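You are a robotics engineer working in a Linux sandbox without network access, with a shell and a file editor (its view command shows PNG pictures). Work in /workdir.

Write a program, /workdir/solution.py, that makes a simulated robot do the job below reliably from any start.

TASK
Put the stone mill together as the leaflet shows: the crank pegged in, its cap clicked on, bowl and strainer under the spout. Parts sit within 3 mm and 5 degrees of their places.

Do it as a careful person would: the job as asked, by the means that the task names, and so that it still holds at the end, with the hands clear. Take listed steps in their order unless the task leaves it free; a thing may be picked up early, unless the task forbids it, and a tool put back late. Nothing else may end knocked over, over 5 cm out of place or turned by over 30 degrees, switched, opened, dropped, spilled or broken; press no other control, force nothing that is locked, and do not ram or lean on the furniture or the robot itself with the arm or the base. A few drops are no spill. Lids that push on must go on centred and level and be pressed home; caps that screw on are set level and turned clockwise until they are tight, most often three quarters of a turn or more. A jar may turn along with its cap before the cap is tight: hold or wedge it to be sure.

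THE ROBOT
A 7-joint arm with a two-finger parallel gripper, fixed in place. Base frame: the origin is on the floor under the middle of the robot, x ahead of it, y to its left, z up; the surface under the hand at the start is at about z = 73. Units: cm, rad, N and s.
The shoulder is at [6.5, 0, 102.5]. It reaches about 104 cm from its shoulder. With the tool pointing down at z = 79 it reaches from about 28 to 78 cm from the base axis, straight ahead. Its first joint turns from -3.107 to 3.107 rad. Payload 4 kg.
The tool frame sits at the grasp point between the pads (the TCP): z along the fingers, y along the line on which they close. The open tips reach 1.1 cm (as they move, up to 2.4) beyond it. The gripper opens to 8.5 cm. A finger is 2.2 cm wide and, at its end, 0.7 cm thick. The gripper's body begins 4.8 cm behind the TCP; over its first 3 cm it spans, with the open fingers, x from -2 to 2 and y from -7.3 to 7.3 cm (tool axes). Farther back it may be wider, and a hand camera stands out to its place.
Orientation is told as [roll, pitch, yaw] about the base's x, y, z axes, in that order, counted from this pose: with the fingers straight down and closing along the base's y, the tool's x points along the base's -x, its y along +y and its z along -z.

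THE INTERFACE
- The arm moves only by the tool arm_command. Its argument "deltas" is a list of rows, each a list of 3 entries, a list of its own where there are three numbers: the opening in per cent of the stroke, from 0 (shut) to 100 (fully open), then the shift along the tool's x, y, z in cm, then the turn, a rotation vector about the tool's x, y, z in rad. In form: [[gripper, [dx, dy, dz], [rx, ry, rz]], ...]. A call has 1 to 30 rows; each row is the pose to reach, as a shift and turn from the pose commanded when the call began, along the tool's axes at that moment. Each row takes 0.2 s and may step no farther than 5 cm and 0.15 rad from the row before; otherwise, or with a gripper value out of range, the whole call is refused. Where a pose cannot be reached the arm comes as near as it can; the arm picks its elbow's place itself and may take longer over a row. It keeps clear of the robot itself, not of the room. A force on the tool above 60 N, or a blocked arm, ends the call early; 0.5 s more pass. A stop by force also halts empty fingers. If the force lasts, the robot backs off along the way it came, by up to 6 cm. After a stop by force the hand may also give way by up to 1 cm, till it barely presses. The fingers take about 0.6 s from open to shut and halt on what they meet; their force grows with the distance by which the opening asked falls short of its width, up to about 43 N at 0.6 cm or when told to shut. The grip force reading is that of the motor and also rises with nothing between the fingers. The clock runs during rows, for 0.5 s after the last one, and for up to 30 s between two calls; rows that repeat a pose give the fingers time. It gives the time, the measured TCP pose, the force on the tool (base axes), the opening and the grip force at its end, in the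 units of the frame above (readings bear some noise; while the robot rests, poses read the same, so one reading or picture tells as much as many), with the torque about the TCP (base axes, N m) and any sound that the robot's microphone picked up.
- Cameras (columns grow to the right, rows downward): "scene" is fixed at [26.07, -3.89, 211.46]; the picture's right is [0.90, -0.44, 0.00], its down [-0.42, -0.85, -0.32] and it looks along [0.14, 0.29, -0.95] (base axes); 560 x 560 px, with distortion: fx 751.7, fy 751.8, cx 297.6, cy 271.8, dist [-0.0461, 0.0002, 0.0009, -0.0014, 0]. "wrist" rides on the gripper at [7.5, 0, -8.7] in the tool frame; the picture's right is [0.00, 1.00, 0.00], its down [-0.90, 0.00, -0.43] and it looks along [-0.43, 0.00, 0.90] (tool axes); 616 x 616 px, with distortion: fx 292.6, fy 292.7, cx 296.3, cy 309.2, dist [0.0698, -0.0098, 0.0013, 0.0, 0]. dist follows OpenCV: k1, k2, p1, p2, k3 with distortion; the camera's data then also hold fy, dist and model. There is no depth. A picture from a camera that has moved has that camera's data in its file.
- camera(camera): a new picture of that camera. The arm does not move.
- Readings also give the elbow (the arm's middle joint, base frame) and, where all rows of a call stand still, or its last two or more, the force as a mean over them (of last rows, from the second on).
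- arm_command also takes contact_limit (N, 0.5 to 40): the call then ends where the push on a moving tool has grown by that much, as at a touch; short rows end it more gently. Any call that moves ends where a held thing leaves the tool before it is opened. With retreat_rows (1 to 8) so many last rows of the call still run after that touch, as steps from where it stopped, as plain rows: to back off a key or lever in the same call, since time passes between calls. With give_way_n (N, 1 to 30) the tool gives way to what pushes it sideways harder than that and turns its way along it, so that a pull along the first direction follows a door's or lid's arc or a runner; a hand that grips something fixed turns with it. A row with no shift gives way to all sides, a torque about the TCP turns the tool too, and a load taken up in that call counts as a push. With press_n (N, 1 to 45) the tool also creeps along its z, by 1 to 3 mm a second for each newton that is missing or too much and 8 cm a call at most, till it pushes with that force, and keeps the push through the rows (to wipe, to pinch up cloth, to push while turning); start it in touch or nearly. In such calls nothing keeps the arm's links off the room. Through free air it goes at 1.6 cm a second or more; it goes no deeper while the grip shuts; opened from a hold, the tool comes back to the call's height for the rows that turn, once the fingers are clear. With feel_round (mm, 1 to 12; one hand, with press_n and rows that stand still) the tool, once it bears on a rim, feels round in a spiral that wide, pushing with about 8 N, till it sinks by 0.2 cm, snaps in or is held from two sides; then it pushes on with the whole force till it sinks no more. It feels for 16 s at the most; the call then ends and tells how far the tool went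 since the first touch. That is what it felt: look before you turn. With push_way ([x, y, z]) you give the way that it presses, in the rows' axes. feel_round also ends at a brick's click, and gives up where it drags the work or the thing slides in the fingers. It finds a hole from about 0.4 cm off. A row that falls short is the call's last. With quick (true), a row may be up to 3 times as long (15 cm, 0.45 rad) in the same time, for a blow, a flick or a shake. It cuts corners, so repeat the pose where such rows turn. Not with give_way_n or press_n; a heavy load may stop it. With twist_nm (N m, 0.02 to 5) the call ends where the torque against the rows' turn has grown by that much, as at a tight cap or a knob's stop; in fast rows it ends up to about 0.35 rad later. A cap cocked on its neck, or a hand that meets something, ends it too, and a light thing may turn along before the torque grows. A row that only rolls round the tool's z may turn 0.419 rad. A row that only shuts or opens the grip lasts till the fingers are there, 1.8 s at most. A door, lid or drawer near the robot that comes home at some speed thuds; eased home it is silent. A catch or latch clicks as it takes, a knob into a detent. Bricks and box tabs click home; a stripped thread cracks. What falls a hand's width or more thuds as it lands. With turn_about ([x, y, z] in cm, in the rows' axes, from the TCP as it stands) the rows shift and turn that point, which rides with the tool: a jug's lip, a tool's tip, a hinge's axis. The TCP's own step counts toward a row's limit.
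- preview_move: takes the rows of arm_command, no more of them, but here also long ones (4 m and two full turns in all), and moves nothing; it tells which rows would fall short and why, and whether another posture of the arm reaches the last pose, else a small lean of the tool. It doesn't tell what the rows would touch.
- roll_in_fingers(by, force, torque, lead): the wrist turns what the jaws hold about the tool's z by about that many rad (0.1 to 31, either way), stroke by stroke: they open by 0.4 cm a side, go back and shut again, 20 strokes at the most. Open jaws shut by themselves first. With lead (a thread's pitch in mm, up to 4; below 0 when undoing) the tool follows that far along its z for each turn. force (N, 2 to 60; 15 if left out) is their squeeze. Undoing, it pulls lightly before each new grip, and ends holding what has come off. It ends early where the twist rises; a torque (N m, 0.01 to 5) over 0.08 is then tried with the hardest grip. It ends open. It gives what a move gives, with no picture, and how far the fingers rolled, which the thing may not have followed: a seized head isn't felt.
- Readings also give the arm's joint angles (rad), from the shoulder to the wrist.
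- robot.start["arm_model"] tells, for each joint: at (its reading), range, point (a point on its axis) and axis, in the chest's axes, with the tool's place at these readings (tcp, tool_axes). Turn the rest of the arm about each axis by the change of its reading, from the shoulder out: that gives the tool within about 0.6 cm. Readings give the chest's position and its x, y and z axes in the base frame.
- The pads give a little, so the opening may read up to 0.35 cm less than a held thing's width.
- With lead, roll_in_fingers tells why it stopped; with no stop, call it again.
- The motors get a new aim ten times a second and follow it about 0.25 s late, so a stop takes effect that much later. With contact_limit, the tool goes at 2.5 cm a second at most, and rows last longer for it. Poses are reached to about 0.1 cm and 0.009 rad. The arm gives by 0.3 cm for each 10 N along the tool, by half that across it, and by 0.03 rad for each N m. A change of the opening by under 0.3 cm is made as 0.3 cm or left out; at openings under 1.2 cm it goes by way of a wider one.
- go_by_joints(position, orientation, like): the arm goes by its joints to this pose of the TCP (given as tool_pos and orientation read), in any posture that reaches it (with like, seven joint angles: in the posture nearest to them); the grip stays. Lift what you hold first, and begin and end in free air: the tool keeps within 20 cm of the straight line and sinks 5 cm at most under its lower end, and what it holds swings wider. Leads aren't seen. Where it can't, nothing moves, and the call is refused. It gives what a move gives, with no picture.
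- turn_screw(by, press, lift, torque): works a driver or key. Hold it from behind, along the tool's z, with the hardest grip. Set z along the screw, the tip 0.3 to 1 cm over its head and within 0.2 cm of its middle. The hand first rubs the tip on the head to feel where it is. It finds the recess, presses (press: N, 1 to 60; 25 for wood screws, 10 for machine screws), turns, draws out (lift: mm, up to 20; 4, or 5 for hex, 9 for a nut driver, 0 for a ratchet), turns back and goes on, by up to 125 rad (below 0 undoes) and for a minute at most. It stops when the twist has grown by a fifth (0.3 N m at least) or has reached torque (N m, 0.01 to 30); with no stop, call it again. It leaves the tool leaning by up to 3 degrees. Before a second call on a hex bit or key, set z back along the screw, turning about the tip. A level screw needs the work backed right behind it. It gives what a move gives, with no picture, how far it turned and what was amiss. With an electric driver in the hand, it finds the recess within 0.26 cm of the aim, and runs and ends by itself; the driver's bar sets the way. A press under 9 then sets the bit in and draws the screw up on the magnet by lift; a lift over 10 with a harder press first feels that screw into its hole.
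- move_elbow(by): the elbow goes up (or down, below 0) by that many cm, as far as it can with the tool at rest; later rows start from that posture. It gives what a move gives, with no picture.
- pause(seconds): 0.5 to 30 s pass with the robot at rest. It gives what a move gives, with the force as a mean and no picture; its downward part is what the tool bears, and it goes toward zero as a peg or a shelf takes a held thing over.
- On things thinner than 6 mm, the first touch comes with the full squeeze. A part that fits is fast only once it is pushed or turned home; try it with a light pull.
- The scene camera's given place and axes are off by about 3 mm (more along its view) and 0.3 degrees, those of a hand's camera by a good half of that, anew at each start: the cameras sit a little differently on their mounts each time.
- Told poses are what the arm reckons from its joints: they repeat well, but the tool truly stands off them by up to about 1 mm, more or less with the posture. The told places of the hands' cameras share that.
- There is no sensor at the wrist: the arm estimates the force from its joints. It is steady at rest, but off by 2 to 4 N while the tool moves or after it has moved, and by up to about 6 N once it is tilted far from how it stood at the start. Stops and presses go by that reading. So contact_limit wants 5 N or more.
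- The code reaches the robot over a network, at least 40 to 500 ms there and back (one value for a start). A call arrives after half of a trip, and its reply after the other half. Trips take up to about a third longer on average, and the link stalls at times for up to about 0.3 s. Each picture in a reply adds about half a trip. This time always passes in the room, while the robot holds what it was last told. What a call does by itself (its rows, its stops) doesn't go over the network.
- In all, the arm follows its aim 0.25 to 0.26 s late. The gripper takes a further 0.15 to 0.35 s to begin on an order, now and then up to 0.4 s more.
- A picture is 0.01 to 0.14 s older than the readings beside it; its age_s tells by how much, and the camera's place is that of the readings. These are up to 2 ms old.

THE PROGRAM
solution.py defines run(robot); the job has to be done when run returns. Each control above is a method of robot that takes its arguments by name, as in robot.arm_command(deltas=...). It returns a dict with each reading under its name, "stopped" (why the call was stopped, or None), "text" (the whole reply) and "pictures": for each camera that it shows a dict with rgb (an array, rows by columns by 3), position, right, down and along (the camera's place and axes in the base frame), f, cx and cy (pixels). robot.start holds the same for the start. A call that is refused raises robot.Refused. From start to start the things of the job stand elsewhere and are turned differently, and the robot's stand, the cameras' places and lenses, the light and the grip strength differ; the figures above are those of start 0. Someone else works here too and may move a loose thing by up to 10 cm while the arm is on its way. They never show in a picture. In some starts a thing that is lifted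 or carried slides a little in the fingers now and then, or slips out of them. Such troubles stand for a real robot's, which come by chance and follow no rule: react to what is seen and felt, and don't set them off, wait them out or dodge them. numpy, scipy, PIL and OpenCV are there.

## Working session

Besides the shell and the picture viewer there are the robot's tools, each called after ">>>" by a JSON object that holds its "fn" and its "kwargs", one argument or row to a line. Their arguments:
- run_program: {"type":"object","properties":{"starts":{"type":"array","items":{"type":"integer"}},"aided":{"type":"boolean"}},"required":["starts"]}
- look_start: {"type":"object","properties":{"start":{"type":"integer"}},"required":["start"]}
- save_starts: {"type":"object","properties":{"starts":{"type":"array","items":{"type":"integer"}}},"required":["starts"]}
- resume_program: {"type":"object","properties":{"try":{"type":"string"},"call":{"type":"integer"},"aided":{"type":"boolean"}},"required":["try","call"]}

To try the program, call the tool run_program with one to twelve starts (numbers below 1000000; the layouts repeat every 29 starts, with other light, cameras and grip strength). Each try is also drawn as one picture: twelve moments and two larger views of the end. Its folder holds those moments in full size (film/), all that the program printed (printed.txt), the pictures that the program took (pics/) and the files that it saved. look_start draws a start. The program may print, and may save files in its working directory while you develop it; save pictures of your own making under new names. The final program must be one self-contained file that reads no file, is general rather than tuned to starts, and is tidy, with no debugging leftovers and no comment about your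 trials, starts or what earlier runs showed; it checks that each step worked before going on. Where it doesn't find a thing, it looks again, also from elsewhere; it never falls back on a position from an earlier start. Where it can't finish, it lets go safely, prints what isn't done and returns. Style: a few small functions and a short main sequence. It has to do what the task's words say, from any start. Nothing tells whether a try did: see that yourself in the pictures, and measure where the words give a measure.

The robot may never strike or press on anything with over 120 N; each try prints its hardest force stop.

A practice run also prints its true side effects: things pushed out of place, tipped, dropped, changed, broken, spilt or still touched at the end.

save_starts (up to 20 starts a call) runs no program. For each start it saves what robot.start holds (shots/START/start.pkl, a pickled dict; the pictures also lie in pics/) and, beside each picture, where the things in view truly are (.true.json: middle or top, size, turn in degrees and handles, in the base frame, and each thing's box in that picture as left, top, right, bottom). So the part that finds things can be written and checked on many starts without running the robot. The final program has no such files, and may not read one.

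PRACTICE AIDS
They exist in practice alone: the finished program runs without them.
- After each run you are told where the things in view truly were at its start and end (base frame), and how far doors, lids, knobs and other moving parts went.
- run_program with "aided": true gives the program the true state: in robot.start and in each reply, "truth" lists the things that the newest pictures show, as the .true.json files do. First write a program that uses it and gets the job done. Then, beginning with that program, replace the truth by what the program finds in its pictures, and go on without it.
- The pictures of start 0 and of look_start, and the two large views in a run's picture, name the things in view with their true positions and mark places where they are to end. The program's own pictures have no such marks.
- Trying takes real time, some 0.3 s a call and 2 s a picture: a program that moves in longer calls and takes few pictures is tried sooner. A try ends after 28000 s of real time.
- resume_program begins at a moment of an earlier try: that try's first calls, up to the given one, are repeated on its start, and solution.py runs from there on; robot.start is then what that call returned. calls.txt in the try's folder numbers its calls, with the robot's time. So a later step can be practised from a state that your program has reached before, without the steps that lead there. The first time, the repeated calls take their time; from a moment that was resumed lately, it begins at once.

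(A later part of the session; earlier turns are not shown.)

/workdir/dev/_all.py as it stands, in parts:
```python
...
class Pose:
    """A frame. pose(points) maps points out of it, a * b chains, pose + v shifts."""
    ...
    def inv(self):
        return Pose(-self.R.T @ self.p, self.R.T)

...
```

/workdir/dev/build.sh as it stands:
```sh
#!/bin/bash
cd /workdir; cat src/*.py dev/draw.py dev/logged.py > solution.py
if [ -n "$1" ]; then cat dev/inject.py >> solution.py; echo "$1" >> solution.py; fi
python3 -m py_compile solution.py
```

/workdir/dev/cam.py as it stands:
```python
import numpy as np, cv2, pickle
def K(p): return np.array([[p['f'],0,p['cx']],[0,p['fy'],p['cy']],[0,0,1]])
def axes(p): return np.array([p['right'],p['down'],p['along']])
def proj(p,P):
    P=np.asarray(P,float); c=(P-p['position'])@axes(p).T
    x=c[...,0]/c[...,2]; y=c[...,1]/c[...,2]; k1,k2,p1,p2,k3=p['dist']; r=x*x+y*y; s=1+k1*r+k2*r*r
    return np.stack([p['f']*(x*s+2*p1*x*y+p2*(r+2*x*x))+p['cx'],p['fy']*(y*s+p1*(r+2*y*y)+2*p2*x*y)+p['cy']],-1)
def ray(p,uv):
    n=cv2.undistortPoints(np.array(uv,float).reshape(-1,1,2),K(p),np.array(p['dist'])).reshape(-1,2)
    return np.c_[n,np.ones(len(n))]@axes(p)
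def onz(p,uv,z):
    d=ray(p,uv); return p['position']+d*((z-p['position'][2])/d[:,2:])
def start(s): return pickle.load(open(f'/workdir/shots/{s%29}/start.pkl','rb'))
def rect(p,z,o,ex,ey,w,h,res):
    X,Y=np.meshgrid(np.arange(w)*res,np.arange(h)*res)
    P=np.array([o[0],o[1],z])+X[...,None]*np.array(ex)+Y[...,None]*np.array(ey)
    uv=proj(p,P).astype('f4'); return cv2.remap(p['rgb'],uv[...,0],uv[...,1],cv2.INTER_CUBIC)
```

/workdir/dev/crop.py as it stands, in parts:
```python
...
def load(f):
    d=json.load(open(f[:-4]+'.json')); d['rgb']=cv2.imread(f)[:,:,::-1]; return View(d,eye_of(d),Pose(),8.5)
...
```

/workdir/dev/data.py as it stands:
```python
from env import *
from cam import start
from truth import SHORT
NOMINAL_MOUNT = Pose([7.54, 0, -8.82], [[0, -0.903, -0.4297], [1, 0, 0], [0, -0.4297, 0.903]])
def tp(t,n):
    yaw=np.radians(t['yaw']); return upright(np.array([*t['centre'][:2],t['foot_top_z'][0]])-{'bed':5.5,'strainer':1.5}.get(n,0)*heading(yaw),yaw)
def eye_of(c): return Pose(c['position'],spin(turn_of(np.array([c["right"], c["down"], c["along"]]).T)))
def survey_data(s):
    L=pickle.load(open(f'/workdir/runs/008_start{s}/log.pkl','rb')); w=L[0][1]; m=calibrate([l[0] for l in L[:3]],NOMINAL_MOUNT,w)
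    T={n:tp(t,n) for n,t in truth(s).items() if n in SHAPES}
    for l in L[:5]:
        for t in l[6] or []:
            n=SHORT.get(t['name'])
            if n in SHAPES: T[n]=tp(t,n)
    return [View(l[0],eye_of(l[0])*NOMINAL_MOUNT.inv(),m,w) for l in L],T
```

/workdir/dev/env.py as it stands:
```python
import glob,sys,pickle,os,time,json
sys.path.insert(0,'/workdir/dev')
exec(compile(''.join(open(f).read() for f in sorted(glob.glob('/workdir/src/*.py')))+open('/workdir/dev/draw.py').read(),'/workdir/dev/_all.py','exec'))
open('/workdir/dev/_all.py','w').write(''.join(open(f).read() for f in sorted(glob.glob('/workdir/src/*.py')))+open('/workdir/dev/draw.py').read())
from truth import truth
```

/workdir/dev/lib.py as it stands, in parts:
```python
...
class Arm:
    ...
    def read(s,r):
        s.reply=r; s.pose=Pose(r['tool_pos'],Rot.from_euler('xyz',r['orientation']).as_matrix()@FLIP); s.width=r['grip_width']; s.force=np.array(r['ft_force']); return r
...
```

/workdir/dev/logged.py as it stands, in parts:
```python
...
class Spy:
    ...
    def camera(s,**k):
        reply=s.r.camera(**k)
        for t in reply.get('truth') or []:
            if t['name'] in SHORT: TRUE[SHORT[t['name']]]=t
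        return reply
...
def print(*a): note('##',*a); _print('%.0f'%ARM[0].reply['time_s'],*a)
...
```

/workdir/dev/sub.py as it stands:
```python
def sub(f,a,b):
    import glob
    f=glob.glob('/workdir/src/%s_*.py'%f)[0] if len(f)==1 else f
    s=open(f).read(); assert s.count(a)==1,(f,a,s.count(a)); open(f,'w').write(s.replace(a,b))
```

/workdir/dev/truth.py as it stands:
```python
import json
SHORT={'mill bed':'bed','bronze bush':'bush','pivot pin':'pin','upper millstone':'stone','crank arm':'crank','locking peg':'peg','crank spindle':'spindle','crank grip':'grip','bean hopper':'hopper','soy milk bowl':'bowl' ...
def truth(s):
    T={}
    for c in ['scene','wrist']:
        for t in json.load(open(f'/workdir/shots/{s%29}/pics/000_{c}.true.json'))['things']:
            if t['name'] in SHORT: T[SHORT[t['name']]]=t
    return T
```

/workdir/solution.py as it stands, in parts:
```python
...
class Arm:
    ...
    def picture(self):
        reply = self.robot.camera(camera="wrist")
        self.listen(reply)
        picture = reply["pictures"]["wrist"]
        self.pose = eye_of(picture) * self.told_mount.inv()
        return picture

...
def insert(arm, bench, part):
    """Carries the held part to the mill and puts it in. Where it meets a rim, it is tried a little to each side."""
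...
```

```bash
cd /workdir/dev && cat > t34.py <<'EOF'
from data import *
import re
for run in sys.argv[1:]:
    D=pickle.load(open(f'/workdir/runs/{run}/looks.pkl','rb')); L=D['looks']
    TR={}
    for x in open(f'/workdir/runs/{run}/trace.txt'):
        g=re.findall(r'\[([-\d. ]+)\]',x)
        TR[round(float(x.split()[1]),1)]=(np.array(g[0].split(),float),np.array(g[-1].split(),float))
    for l in L[::3]:
        k=min(TR,key=lambda t:abs(t-l['t'])); tool=Pose(*l['tool']); w=tool.p-TR[k][0]
        print('%5.0f'%l['t'],'tool',(w@tool.R).round(2),'world',w.round(2),'lean %3.0f yaw %4.0f'%(180-np.degrees(tool.tilt),np.degrees(tool.yaw)),TR[k][1])
EOF
python3 t34.py 038_start91 038_start84
```

```text
    9 tool [0.2  0.02 0.05] world [0.16 0.12 0.04] lean  25 yaw   44 [ 0.73 -0.24 -0.02  2.12 -0.    0.83  0.01]
   21 tool [ 0.21 -0.03  0.05] world [0.19 0.11 0.04] lean  25 yaw   23 [ 0.54  0.28  0.17  1.58 -0.07  0.86  0.06]
   62 tool [ 0.16  0.01 -0.02] world [0.15 0.05 0.02] lean   0 yaw   21 [ 0.5   0.7   0.13  1.72 -0.14  0.73  0.07]
   78 tool [0.14 0.03 0.03] world [ 0.13  0.06 -0.03] lean   1 yaw   36 [ 0.8   0.85  0.11  1.05 -0.08  1.24 -0.07]
   95 tool [ 0.15  0.06 -0.03] world [0.12 0.11 0.03] lean   0 yaw   65 [ 0.96  0.55 -0.05  1.66  0.03  0.93  0.11]
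  112 tool [0.16 0.02 0.04] world [ 0.14  0.08 -0.04] lean   0 yaw   37 [ 0.78  0.83  0.08  0.99 -0.06  1.33 -0.06]
  128 tool [ 0.14 -0.01 -0.01] world [0.1  0.09 0.01] lean   0 yaw   37 [ 0.78  0.83  0.07  0.96 -0.06  1.35 -0.07]
  154 tool [ 0.1   0.04 -0.03] world [0.02 0.11 0.05] lean  10 yaw  102 [ 0.97  1.17 -0.19  0.41  0.06  1.44  0.74]
  179 tool [0.04 0.05 0.01] world [-0.03  0.05 -0.01] lean   0 yaw  167 [ 0.88  1.1  -0.29  0.79  0.27  1.29  1.82]
  201 tool [0.13 0.02 0.  ] world [ 0.11  0.07 -0.  ] lean   0 yaw   43 [ 0.81  0.82  0.07  0.97 -0.05  1.36  0.01]
  217 tool [0.13 0.01 0.02] world [ 0.1   0.08 -0.02] lean   1 yaw   44 [ 0.82  0.85  0.09  1.03 -0.06  1.27  0.03]
  234 tool [ 0.08 -0.09  0.03] world [ 0.12 -0.02 -0.04] lean  10 yaw  -60 [ 0.87  0.57  0.29  2.1  -0.65  0.57 -1.09]
  252 tool [ 0.08 -0.11  0.02] world [ 0.13  0.02 -0.03] lean   9 yaw  -48 [ 1.01  0.87  0.36  1.04 -0.46  1.28 -1.47]
  281 tool [ 0.14  0.03 -0.  ] world [0.11 0.1  0.  ] lean   0 yaw   57 [ 1.07  0.91  0.03  0.93 -0.02  1.29 -0.06]
  297 tool [ 0.15  0.01 -0.  ] world [0.12 0.1  0.  ] lean   0 yaw   44 [ 0.83  0.8   0.07  0.86 -0.06  1.48  0.01]
  315 tool [0.14 0.02 0.01] world [ 0.11  0.08 -0.01] lean   1 yaw   44 [ 0.84  0.81  0.07  0.85 -0.04  1.48 -0.01]
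  336 tool [0.12 0.08 0.01] world [ 0.13  0.06 -0.01] lean   1 yaw   58 [0.92 0.84 0.01 0.8  0.01 1.51 0.1 ]
  347 tool [ 0.14 -0.    0.  ] world [ 0.07  0.12 -0.  ] lean   1 yaw   58 [0.92 0.85 0.01 0.9  0.02 1.4  0.1 ]
  364 tool [ 0.15 -0.03 -0.01] world [0.13 0.08 0.01] lean   0 yaw   23 [ 0.45  0.55  0.14  1.92 -0.12  0.68  0.16]
  382 tool [0.07 0.06 0.02] world [ 0.03  0.09 -0.02] lean   1 yaw  115 [ 0.83  0.85 -0.25  0.71  0.2   1.6   1.01]
  408 tool [ 0.18 -0.03 -0.  ] world [0.14 0.12 0.  ] lean   0 yaw   31 [ 0.54  0.38  0.04  1.98 -0.04  0.79  0.07]
  426 tool [0.15 0.04 0.01] world [ 0.13  0.08 -0.01] lean   1 yaw   49 [ 0.91  0.85  0.    0.65  0.01  1.66 -0.05]
  446 tool [0.13 0.03 0.01] world [ 0.11  0.08 -0.01] lean   2 yaw   49 [ 0.92  0.84  0.    0.66  0.02  1.63 -0.06]
  456 tool [0.21 0.04 0.06] world [0.16 0.15 0.04] lean  25 yaw   53 [ 0.84  0.21 -0.1   1.93  0.04  0.57 -0.03]
  482 tool [ 0.16 -0.01 -0.02] world [0.11 0.12 0.02] lean   0 yaw   44 [ 0.68  0.85  0.01  1.   -0.01  1.29  0.09]
  499 tool [0.2  0.03 0.02] world [0.15 0.11 0.07] lean  25 yaw   46 [ 0.77  0.43 -0.05  1.48  0.03  0.79 -0.02]
  512 tool [ 0.12  0.09 -0.03] world [0.12 0.09 0.03] lean   1 yaw   73 [ 1.2   0.62 -0.18  1.83  0.18  0.72 -0.22]
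  531 tool [ 0.14 -0.02 -0.01] world [0.1  0.1  0.01] lean   0 yaw   38 [ 0.68  0.82 -0.05  0.91  0.04  1.42 -0.06]
  552 tool [ 0.12 -0.1   0.04] world [ 0.16  0.04 -0.02] lean   9 yaw  -30 [ 0.22  1.08  0.1   0.57 -0.22  1.4  -0.67]
  570 tool [ 0.17 -0.03 -0.01] world [0.15 0.09 0.01] lean   9 yaw   22 [ 0.28  1.01 -0.08  0.96 -0.1   1.18  0.1 ]
  580 tool [ 0.14 -0.05 -0.  ] world [0.11 0.1  0.01] lean   9 yaw   22 [ 0.33  0.99 -0.09  1.1  -0.11  1.03  0.06]
  595 tool [ 0.1   0.04 -0.02] world [0.07 0.07 0.02] lean   0 yaw   69 [-0.04  0.84 -0.2   1.41  0.19  0.92  0.99]
  611 tool [ 0.04  0.06 -0.01] world [0.02 0.07 0.02] lean   1 yaw  134 [ 0.23  1.08 -0.45  0.84  0.4   1.28  1.76]
  631 tool [0.19 0.02 0.07] world [0.18 0.09 0.02] lean  25 yaw   31 [ 0.45  0.21 -0.11  1.91  0.05  0.59 -0.04]
   12 tool [-0.13 -0.05 -0.06] world [-0.15 -0.05 -0.  ] lean  25 yaw   37 [ 0.63 -0.24 -0.01  2.12 -0.    0.83  0.01]
   26 tool [-0.12  0.01 -0.02] world [-0.11 -0.04 -0.04] lean  25 yaw   17 [ 0.45  0.28  0.21  1.58 -0.1   0.85  0.09]
   67 tool [-0.06 -0.07 -0.03] world [-0.1  -0.04  0.  ] lean  25 yaw   66 [ 0.96 -0.09 -0.17  2.   -0.02  0.79  0.03]
   83 tool [-0.11 -0.07  0.  ] world [-0.1  -0.06 -0.05] lean  25 yaw   65 [1.13 0.42 0.01 1.38 0.   0.9  0.01]
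  112 tool [-0.17 -0.01 -0.  ] world [-0.13 -0.11  0.  ] lean   0 yaw   41 [ 0.73  0.9   0.13  0.91 -0.1   1.35  0.08]
  122 tool [-0.18 -0.01 -0.  ] world [-0.14 -0.11  0.  ] lean   0 yaw   41 [ 0.73  0.92  0.12  0.96 -0.1   1.26  0.09]
  140 tool [-0.14 -0.08  0.  ] world [-0.12 -0.11 -0.  ] lean   0 yaw   73 [ 1.24  0.59 -0.02  1.85  0.02  0.7  -0.01]
  159 tool [-0.2  -0.02 -0.03] world [-0.16 -0.11  0.03] lean   0 yaw   39 [ 0.73  0.89  0.13  0.9  -0.1   1.36  0.05]
  180 tool [-0.14 -0.   -0.03] world [-0.13 -0.04 -0.01] lean  15 yaw   17 [ 1.13  1.23  0.26  0.27 -0.07  1.45 -0.77]
  213 tool [-0.14 -0.06 -0.04] world [-0.13 -0.08  0.04] lean   0 yaw   53 [ 1.28  0.99  0.07  0.97 -0.06  1.18 -0.29]
  245 tool [-0.12  0.09 -0.01] world [-0.15  0.02  0.01] lean   1 yaw  -45 [ 0.81  0.94  0.38  0.73 -0.29  1.51 -1.35]
  260 tool [-0.15  0.06 -0.01] world [-0.15  0.07  0.01] lean   1 yaw  -45 [ 0.83  0.96  0.41  0.81 -0.33  1.43 -1.32]
  284 tool [-0.05 -0.12  0.01] world [-0.07 -0.11 -0.01] lean  10 yaw  126 [ 0.8   0.94 -0.3   1.27  0.1   0.9   1.15]
  310 tool [-0.11 -0.03 -0.04] world [-0.11 -0.05 -0.02] lean  25 yaw   39 [ 0.69  0.39  0.03  1.66 -0.01  0.65  0.01]
  322 tool [-0.17 -0.04 -0.05] world [-0.15 -0.1   0.01] lean  11 yaw   44 [ 0.69  1.21 -0.    0.28 -0.01  1.46  0.08]
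  346 tool [-0.15 -0.03 -0.03] world [-0.13 -0.09 -0.01] lean  13 yaw   44 [ 0.67  0.89 -0.03  0.8   0.    1.23  0.09]
  376 tool [-0.2  -0.05  0.01] world [-0.19 -0.08 -0.01] lean   0 yaw   37 [ 0.68  0.99 -0.02  0.47  0.01  1.68 -0.04]
  389 tool [-0.18 -0.01 -0.01] world [-0.16 -0.1   0.01] lean   1 yaw   37 [ 0.68  1.   -0.02  0.61  0.01  1.53 -0.04]
  406 tool [-0.13 -0.08 -0.04] world [-0.13 -0.09  0.02] lean  10 yaw   67 [ 0.9   0.37 -0.2   2.11  0.13  0.49 -0.03]
  426 tool [-0.15 -0.04  0.01] world [-0.13 -0.07 -0.04] lean   9 yaw   42 [ 0.68  1.06 -0.07  0.4   0.06  1.53  0.03]
  448 tool [-0.11  0.   -0.03] world [-0.11  0.02 -0.01] lean  20 yaw  -11 [ 1.5   0.54  0.36  1.79  0.23  0.79 -1.55]
  470 tool [-0.13 -0.1  -0.01] world [-0.15 -0.05 -0.03] lean  18 yaw   57 [ 0.56  0.87 -0.25  0.68  0.1   1.3   0.29]
  494 tool [-0.13 -0.06 -0.02] world [-0.12 -0.08 -0.03] lean  19 yaw   57 [ 0.55  0.86 -0.25  0.81  0.1   1.18  0.29]
  527 tool [-0.1   0.08 -0.01] world [-0.06  0.11  0.04] lean  19 yaw -104 [ 0.68  0.93  0.35  0.55 -0.53  1.47 -2.33]
  537 tool [-0.09  0.09  0.  ] world [-0.07  0.1   0.03] lean  19 yaw -104 [ 0.7   0.93  0.34  0.7  -0.53  1.33 -2.27]
  562 tool [-0.14 -0.04 -0.05] world [-0.14 -0.06 -0.01] lean  25 yaw   40 [ 0.62  0.58 -0.11  1.34  0.09  0.78 -0.06]
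  587 tool [-0.15  0.09 -0.02] world [-0.17  0.04  0.02] lean   0 yaw  -44 [ 0.78  0.78  0.22  1.13 -0.16  1.24 -1.35]
  613 tool [-0.11 -0.02 -0.04] world [-0.11 -0.05 -0.01] lean  25 yaw   32 [ 0.5   0.32 -0.1   1.78  0.07  0.61 -0.06]
  628 tool [-0.14  0.06 -0.  ] world [-0.14  0.06  0.01] lean   0 yaw  -46 [ 0.77  0.75  0.22  1.06 -0.16  1.34 -1.37]
  651 tool [-0.12  0.1  -0.  ] world [-0.16  0.01  0.  ] lean   0 yaw  -43 [ 0.77  0.79  0.21  1.12 -0.16  1.24 -1.33]
  670 tool [-0.12 -0.02 -0.02] world [-0.1  -0.07 -0.03] lean  25 yaw   46 [ 0.67  0.33 -0.18  1.76  0.12  0.63 -0.1 ]
  695 tool [-0.13  0.11 -0.01] world [-0.17  0.01  0.01] lean   0 yaw  -44 [ 0.77  0.79  0.21  1.12 -0.15  1.25 -1.35]
  718 tool [-0.09 -0.08 -0.03] world [-0.08 -0.09  0.03] lean   0 yaw   89 [ 1.26  0.61 -0.37  1.9   0.32  0.69 -0.27]
  738 tool [-0.19 -0.04 -0.04] world [-0.17 -0.1   0.04] lean   0 yaw   43 [ 0.6   0.8  -0.18  0.96  0.13  1.39 -0.  ]
  756 tool [-0.17  0.01 -0.01] world [-0.17 -0.02  0.01] lean   9 yaw    6 [ 0.17  0.88 -0.1   0.99 -0.08  1.25 -0.12]
  775 tool [-0.18 -0.01 -0.02] world [-0.18  0.01  0.02] lean   9 yaw   -1 [ 0.36  0.55 -0.12  1.99 -0.16  0.53 -0.35]
  791 tool [-0.17 -0.01  0.02] world [-0.18  0.02 -0.02] lean   9 yaw   -1 [ 0.41  0.58 -0.1   1.81 -0.15  0.7  -0.4 ]
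  821 tool [-0.16 -0.02 -0.04] world [-0.13 -0.1   0.04] lean   0 yaw   45 [ 0.41  0.49 -0.28  1.99  0.21  0.69 -0.04]
  833 tool [-0.16 -0.06 -0.04] world [-0.15 -0.07  0.04] lean   1 yaw   45 [ 0.47  0.63 -0.24  1.91  0.26  0.62 -0.08]
  846 tool [-0.11 -0.05 -0.04] world [-0.12 -0.03 -0.01] lean  25 yaw   38 [ 0.48  0.42 -0.27  1.64  0.19  0.67 -0.16]
```

```bash
cd /workdir/dev && cat > t35.py <<'EOF'
from data import *
import re,json
for run in sys.argv[1:]:
    D=pickle.load(open(f'/workdir/runs/{run}/looks.pkl','rb')); L=D['looks']
    TR={}
    for x in open(f'/workdir/runs/{run}/trace.txt'):
        g=re.findall(r'\[([-\d. ]+)\]',x)
        TR[round(float(x.split()[1]),1)]=(np.array(g[0].split(),float),np.array(g[-1].split(),float))
    e0=eye_of(json.load(open(f'/workdir/runs/{run}/pics/000_wrist.json')))
    m0=Pose(TR[0][0],np.diag([-1.,1,-1])).inv()*e0
    A=[];y=[]
    for l in L:
        k=min(TR,key=lambda t:abs(t-l['t'])); tool=Pose(*l['tool']); A.append(np.c_[tool.R,np.eye(3)]); y.append(tool.p-TR[k][0])
    A=np.vstack(A);y=np.concatenate(y)
    s=np.linalg.solve(A.T@A+0.01*np.eye(6),A.T@y)
    print(run,'start mount',m0.p.round(2),'c',s[:3].round(2),'b',s[3:].round(2),'M',(m0.p+s[:3]).round(2),'res %.3f'%(y-A@s).std(),'true',D['mount'][0].round(2))
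EOF
python3 t35.py $(cd ../runs; ls -d 038_* 031_* 035_* 036_* 037_* 2>/dev/null)
```

```text
031_start55 start mount [ 7.46 -0.05 -8.8 ] c [0.03 0.06 0.05] b [ 0.03 -0.04  0.08] M [ 7.49  0.01 -8.75] res 0.019 true [ 7.48 -0.13 -8.68]
031_start56 start mount [ 7.5  -0.06 -8.81] c [0.   0.06 0.08] b [ 0.01 -0.06  0.09] M [ 7.5  -0.   -8.73] res 0.019 true [ 7.45  0.07 -9.04]
031_start57 start mount [ 7.58  0.08 -8.84] c [-0.07 -0.08  0.13] b [-0.05  0.06  0.14] M [ 7.51 -0.   -8.71] res 0.016 true [ 7.56 -0.03 -8.82]
031_start59 start mount [ 7.49 -0.07 -8.83] c [0.03 0.07 0.1 ] b [ 0.02 -0.06  0.08] M [ 7.52  0.   -8.73] res 0.017 true [ 7.46  0.09 -8.81]
031_start60 start mount [ 7.54  0.09 -8.82] c [ 0.01 -0.08  0.12] b [0.03 0.08 0.13] M [ 7.55  0.01 -8.7 ] res 0.017 true [ 7.43 -0.05 -9.07]
031_start61 start mount [ 7.54  0.05 -8.83] c [-0.01 -0.05  0.11] b [-0.01  0.06  0.09] M [ 7.53 -0.   -8.72] res 0.018 true [ 7.54  0.13 -8.55]Traceback (most recent call last):
  File "/workdir/dev/t35.py", line 4, in <module>
    D=pickle.load(open(f'/workdir/runs/{run}/looks.pkl','rb')); L=D['looks']
                  ~~~~^^^^^^^^^^^^^^^^^^^^^^^^^^^^^^^^^^^^^^^
FileNotFoundError: [Errno 2] No such file or directory: '/workdir/runs/035_start72/looks.pkl'
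```

```bash
cd /workdir/dev && python3 t35.py $(cd ../runs; for r in 03[2-8]_*; do [ -f $r/looks.pkl ] && [ $(wc -l < $r/trace.txt) -gt 200 ] && head -1 $r/trace.txt | grep -q '^0 0.0' && echo $r; done); cat ../start0/pics/000_wrist.json
```

```text
032_start63 start mount [ 7.56 -0.05 -8.87] c [-0.05  0.05  0.14] b [-0.07 -0.05  0.13] M [ 7.51 -0.   -8.73] res 0.018 true [ 7.25 -0.04 -8.57]
032_start67 start mount [ 7.45 -0.02 -8.84] c [ 0.07 -0.01  0.15] b [0.08 0.01 0.14] M [ 7.52 -0.03 -8.69] res 0.019 true [ 7.43  0.07 -8.59]
032_start69 start mount [ 7.51  0.   -8.85] c [-0.   -0.04  0.13] b [-0.04  0.08  0.14] M [ 7.51 -0.04 -8.72] res 0.016 true [ 7.32  0.16 -8.4 ]
032_start70 start mount [ 7.53 -0.06 -8.86] c [-0.02  0.05  0.12] b [-0.02 -0.08  0.11] M [ 7.51 -0.01 -8.74] res 0.019 true [ 7.44  0.11 -8.67]
032_start95 start mount [ 7.51 -0.06 -8.83] c [-0.01  0.04  0.08] b [ 0.   -0.07  0.1 ] M [ 7.5  -0.02 -8.75] res 0.016 true [ 7.35 -0.09 -8.55]
032_start97 start mount [ 7.59 -0.04 -8.87] c [-0.08  0.06  0.12] b [-0.08 -0.05  0.13] M [ 7.51  0.02 -8.75] res 0.021 true [ 7.45 -0.11 -8.67]
034_start71 start mount [ 7.59  0.01 -8.78] c [-0.06  0.    0.07] b [-0.05 -0.    0.09] M [ 7.53  0.01 -8.71] res 0.020 true [ 7.51 -0.05 -8.85]
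034_start72 start mount [ 7.44  0.02 -8.8 ] c [ 0.06 -0.03  0.06] b [0.04 0.03 0.09] M [ 7.5  -0.01 -8.74] res 0.018 true [ 7.49  0.01 -8.81]
034_start73 start mount [ 7.43 -0.04 -8.81] c [0.09 0.01 0.1 ] b [ 0.05 -0.04  0.1 ] M [ 7.52 -0.03 -8.71] res 0.017 true [ 7.43  0.21 -9.08]
034_start74 start mount [ 7.61 -0.01 -8.83] c [-0.1   0.01  0.12] b [-0.07  0.01  0.14] M [ 7.51  0.   -8.71] res 0.017 true [ 7.42  0.1  -8.62]
034_start75 start mount [ 7.56 -0.03 -8.84] c [-0.05  0.02  0.12] b [-0.06 -0.01  0.11] M [ 7.51 -0.01 -8.72] res 0.019 true [ 7.56 -0.04 -8.78]
038_start79 start mount [ 7.47  0.06 -8.86] c [ 0.05 -0.05  0.14] b [0.07 0.05 0.12] M [ 7.52  0.01 -8.72] res 0.019 true [ 7.59 -0.06 -8.55]
038_start80 start mount [ 7.47  0.   -8.83] c [ 0.04 -0.    0.12] b [0.06 0.04 0.11] M [ 7.51 -0.   -8.71] res 0.016 true [ 7.43  0.16 -8.46]
038_start81 start mount [ 7.55  0.04 -8.86] c [-0.04 -0.03  0.13] b [-0.06  0.04  0.12] M [ 7.51  0.01 -8.73] res 0.017 true [ 7.75 -0.02 -8.91]
038_start82 start mount [ 7.57  0.05 -8.84] c [-0.05 -0.04  0.11] b [-0.04  0.05  0.11] M [ 7.52  0.01 -8.73] res 0.018 true [ 7.45  0.15 -9.04]
038_start83 start mount [ 7.6   0.01 -8.82] c [-0.09 -0.03  0.1 ] b [-0.06  0.04  0.11] M [ 7.51 -0.02 -8.72] res 0.018 true [ 7.52 -0.08 -9.25]
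038_start84 start mount [ 7.59 -0.01 -8.86] c [-0.09  0.    0.11] b [-0.09 -0.02  0.12] M [ 7.5  -0.01 -8.75] res 0.019 true [ 7.53  0.05 -8.8 ]
038_start85 start mount [ 7.53 -0.07 -8.86] c [-0.03  0.06  0.15] b [-0.03 -0.05  0.12] M [ 7.5  -0.01 -8.71] res 0.018 true [ 7.69 -0.   -8.88]
038_start86 start mount [ 7.58 -0.01 -8.86] c [-0.06  0.01  0.13] b [-0.06  0.01  0.11] M [ 7.52 -0.   -8.73] res 0.017 true [ 7.46 -0.07 -8.63]
038_start87 start mount [ 7.53 -0.06 -8.85] c [-0.01  0.05  0.15] b [-0.03 -0.04  0.12] M [ 7.52 -0.01 -8.7 ] res 0.017 true [ 7.71  0.02 -8.96]
038_start91 start mount [ 7.43  0.03 -8.85] c [ 0.08 -0.02  0.13] b [0.08 0.03 0.12] M [ 7.51  0.01 -8.72] res 0.019 true [ 7.47  0.12 -8.64]
038_start93 start mount [ 7.59  0.03 -8.81] c [-0.08  0.01  0.09] b [-0.05 -0.01  0.1 ] M [ 7.51  0.04 -8.72] res 0.019 true [ 7.49 -0.11 -8.54]
038_start94 start mount [ 7.52 -0.06 -8.81] c [-0.01  0.06  0.08] b [ 0.02 -0.07  0.11] M [ 7.51  0.   -8.73] res 0.016 true [ 7.58  0.01 -8.79]
{"position": [-3.94, 45.83, 110.48], "right": [-0.0007, 1.0, 0.0005], "down": [0.9032, 0.0004, 0.4291], "along": [0.4291, 0.0008, -0.9032], "f": 292.6, "cx": 296.3, "cy": 309.2, "fy": 292.7, "dist": [0.0698, -0.0098, 0.0013, 0.0, 0], "model": "radial", "age_s": 0.037}
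```

```bash
cd /workdir/dev && cat > t36.py <<'EOF'
from data import *
import re,json
for run in sys.argv[1:]:
    D=pickle.load(open(f'/workdir/runs/{run}/looks.pkl','rb')); L=D['looks']
    TR={}
    for x in open(f'/workdir/runs/{run}/trace.txt'):
        g=re.findall(r'\[([-\d. ]+)\]',x)
        TR[round(float(x.split()[1]),1)]=(np.array(g[0].split(),float),x)
    A=[];y=[];K=[]
    for l in L:
        k=min(TR,key=lambda t:abs(t-l['t'])); tool=Pose(*l['tool']); A.append(np.c_[tool.R,np.eye(3)]); y.append(tool.p-TR[k][0]);K.append(k)
    A=np.vstack(A);y=np.concatenate(y)
    s=np.linalg.solve(A.T@A+0.01*np.eye(6),A.T@y)
    r=(y-A@s).reshape(-1,3); n=np.linalg.norm(r,axis=1)
    print(run,'pct50/90/99',np.percentile(n,[50,90,99]).round(2),[(K[i],r[i].round(2).tolist()) for i in np.argsort(-n)[:3]])
EOF
python3 t36.py $(cd ../runs; ls -d 038_*); cat t30.py; cat world.py
```

```text
038_start79 pct50/90/99 [0.03 0.04 0.1 ] [(567.5, [-0.02, -0.0, -0.12]), (567.5, [-0.02, 0.0, -0.11]), (717.2, [-0.02, 0.0, -0.05])]
038_start80 pct50/90/99 [0.03 0.04 0.05] [(387.0, [-0.05, 0.02, -0.0]), (167.2, [0.0, 0.01, -0.05]), (119.5, [-0.02, -0.01, -0.04])]
038_start81 pct50/90/99 [0.02 0.04 0.05] [(263.9, [0.03, -0.06, -0.04]), (562.0, [0.0, 0.0, 0.05]), (466.5, [0.01, 0.01, 0.05])]
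038_start82 pct50/90/99 [0.03 0.04 0.08] [(471.0, [0.05, -0.05, -0.07]), (489.5, [0.06, -0.01, 0.04]), (785.0, [-0.0, 0.06, -0.04])]
038_start83 pct50/90/99 [0.03 0.04 0.07] [(627.2, [-0.0, -0.04, -0.05]), (306.1, [-0.06, -0.01, -0.03]), (130.4, [-0.04, -0.01, 0.05])]
038_start84 pct50/90/99 [0.03 0.05 0.08] [(183.3, [0.03, -0.06, -0.05]), (422.6, [0.0, 0.02, 0.08]), (422.6, [-0.0, 0.02, 0.06])]
038_start85 pct50/90/99 [0.02 0.04 0.07] [(622.8, [-0.04, 0.06, -0.02]), (330.5, [-0.01, -0.06, -0.05]), (330.5, [0.0, -0.05, -0.05])]
038_start86 pct50/90/99 [0.02 0.04 0.06] [(308.6, [-0.03, 0.01, -0.07]), (348.5, [0.03, 0.02, 0.04]), (220.2, [0.04, 0.01, 0.04])]
038_start87 pct50/90/99 [0.03 0.04 0.05] [(135.3, [-0.02, 0.01, -0.05]), (564.4, [-0.02, -0.03, -0.04]), (185.1, [0.04, 0.02, 0.03])]
038_start91 pct50/90/99 [0.03 0.04 0.07] [(198.6, [0.0, 0.04, 0.1]), (198.6, [-0.02, 0.03, 0.06]), (545.5, [0.05, 0.01, -0.04])]
038_start93 pct50/90/99 [0.03 0.05 0.07] [(604.7, [-0.02, 0.0, -0.08]), (162.8, [0.03, -0.06, -0.01]), (346.3, [-0.0, -0.01, 0.06])]
038_start94 pct50/90/99 [0.03 0.04 0.05] [(398.7, [0.02, -0.04, -0.01]), (227.0, [0.02, -0.0, -0.04]), (420.8, [0.03, 0.03, -0.02])]
from data import *
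for run in sys.argv[1:]:
    D=pickle.load(open(f'/workdir/runs/{run}/looks.pkl','rb')); out=[]; last=None
    for i,l in enumerate(D['looks']):
        if 'hopper' not in l['seats']: continue
        T=l['true']; nxt=D['looks'][min(i+1,len(D['looks'])-1)]
        bed=Pose(*nxt['poses']['bed']); e=bed.inv()(Pose(*nxt['poses']['bowl']).p)-[14.7,0,1.55]
        t=tp(T['bed'],'bed').inv()(np.array(T['bowl']['centre']))-[14.7,0,3.6]
        if np.linalg.norm(t)<1:
            tool=bed.inv()*Pose(*l['tool'])
            s='%s t%s e%s'%('H' if l['held'] else '',t[:2],e[:2])+(' at %s'%(tool.p[:2]-[14.7,0]).round(0) if not out else '')
            if s!=last: out.append(s)
            last=s
    print(run[-2:],' | '.join(out).replace('0.','.'))
from data import *
for run in sys.argv[1:]:
    T=pickle.load(open(f'/workdir/runs/{run}/looks.pkl','rb'))['looks'][-1]['true']
    if not T: continue
    bed=tp(T['bed'],'bed'); N={'bed':bed}; out=[]
    for p in PARTS:
        N[p.name]=N[p.parent]*p.place
        if p.name in ('stone','crank','peg','cap','hopper','bowl'): out.append('%s %s'%(p.name,((np.array(T[p.name]['centre'])-N[p.name](middle(p.name)))@bed.R)[:2]))
    st=[l for l in open(f'/workdir/runs/{run}/log.txt') if 'steered' in l][-1].split('steered')[1].split('true')[0]
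    print(run[-2:],' '.join(out).replace('0.','.'),'y',T['stone']['yaw']-T['bed']['yaw'],T['crank']['yaw']-T['bed']['yaw'],'est',st)
```

```bash
cd /workdir && python3 - <<'EOF'
import sys; sys.path.insert(0,'dev')
from sub import sub
sub('d','''    def picture(self):
        reply = self.robot.camera(camera="wrist")
''','''    def picture(self):
        """A picture of the wrist camera. Its axes tell how the tool is turned more finely than the readings do."""
        reply = self.robot.camera(camera="wrist")
''')
sub('d','''        self.pose = eye_of(picture) * self.told_mount.inv()
''','''        self.pose = Pose(self.pose.p, eye_of(picture).R @ self.told_mount.R.T)
''')
EOF
grep -n "told_mount" src/*.py; dev/build.sh; echo "LIMIT=1900" >> solution.py; python3 -c "import ast;ast.parse(open('solution.py').read())"
```

```text
src/d_arm.py:83:        self.mount = self.told_mount = self.pose.inv() * eye_of(robot.start["pictures"]["wrist"])
src/d_arm.py:148:        self.pose = Pose(self.pose.p, eye_of(picture).R @ self.told_mount.R.T)
```

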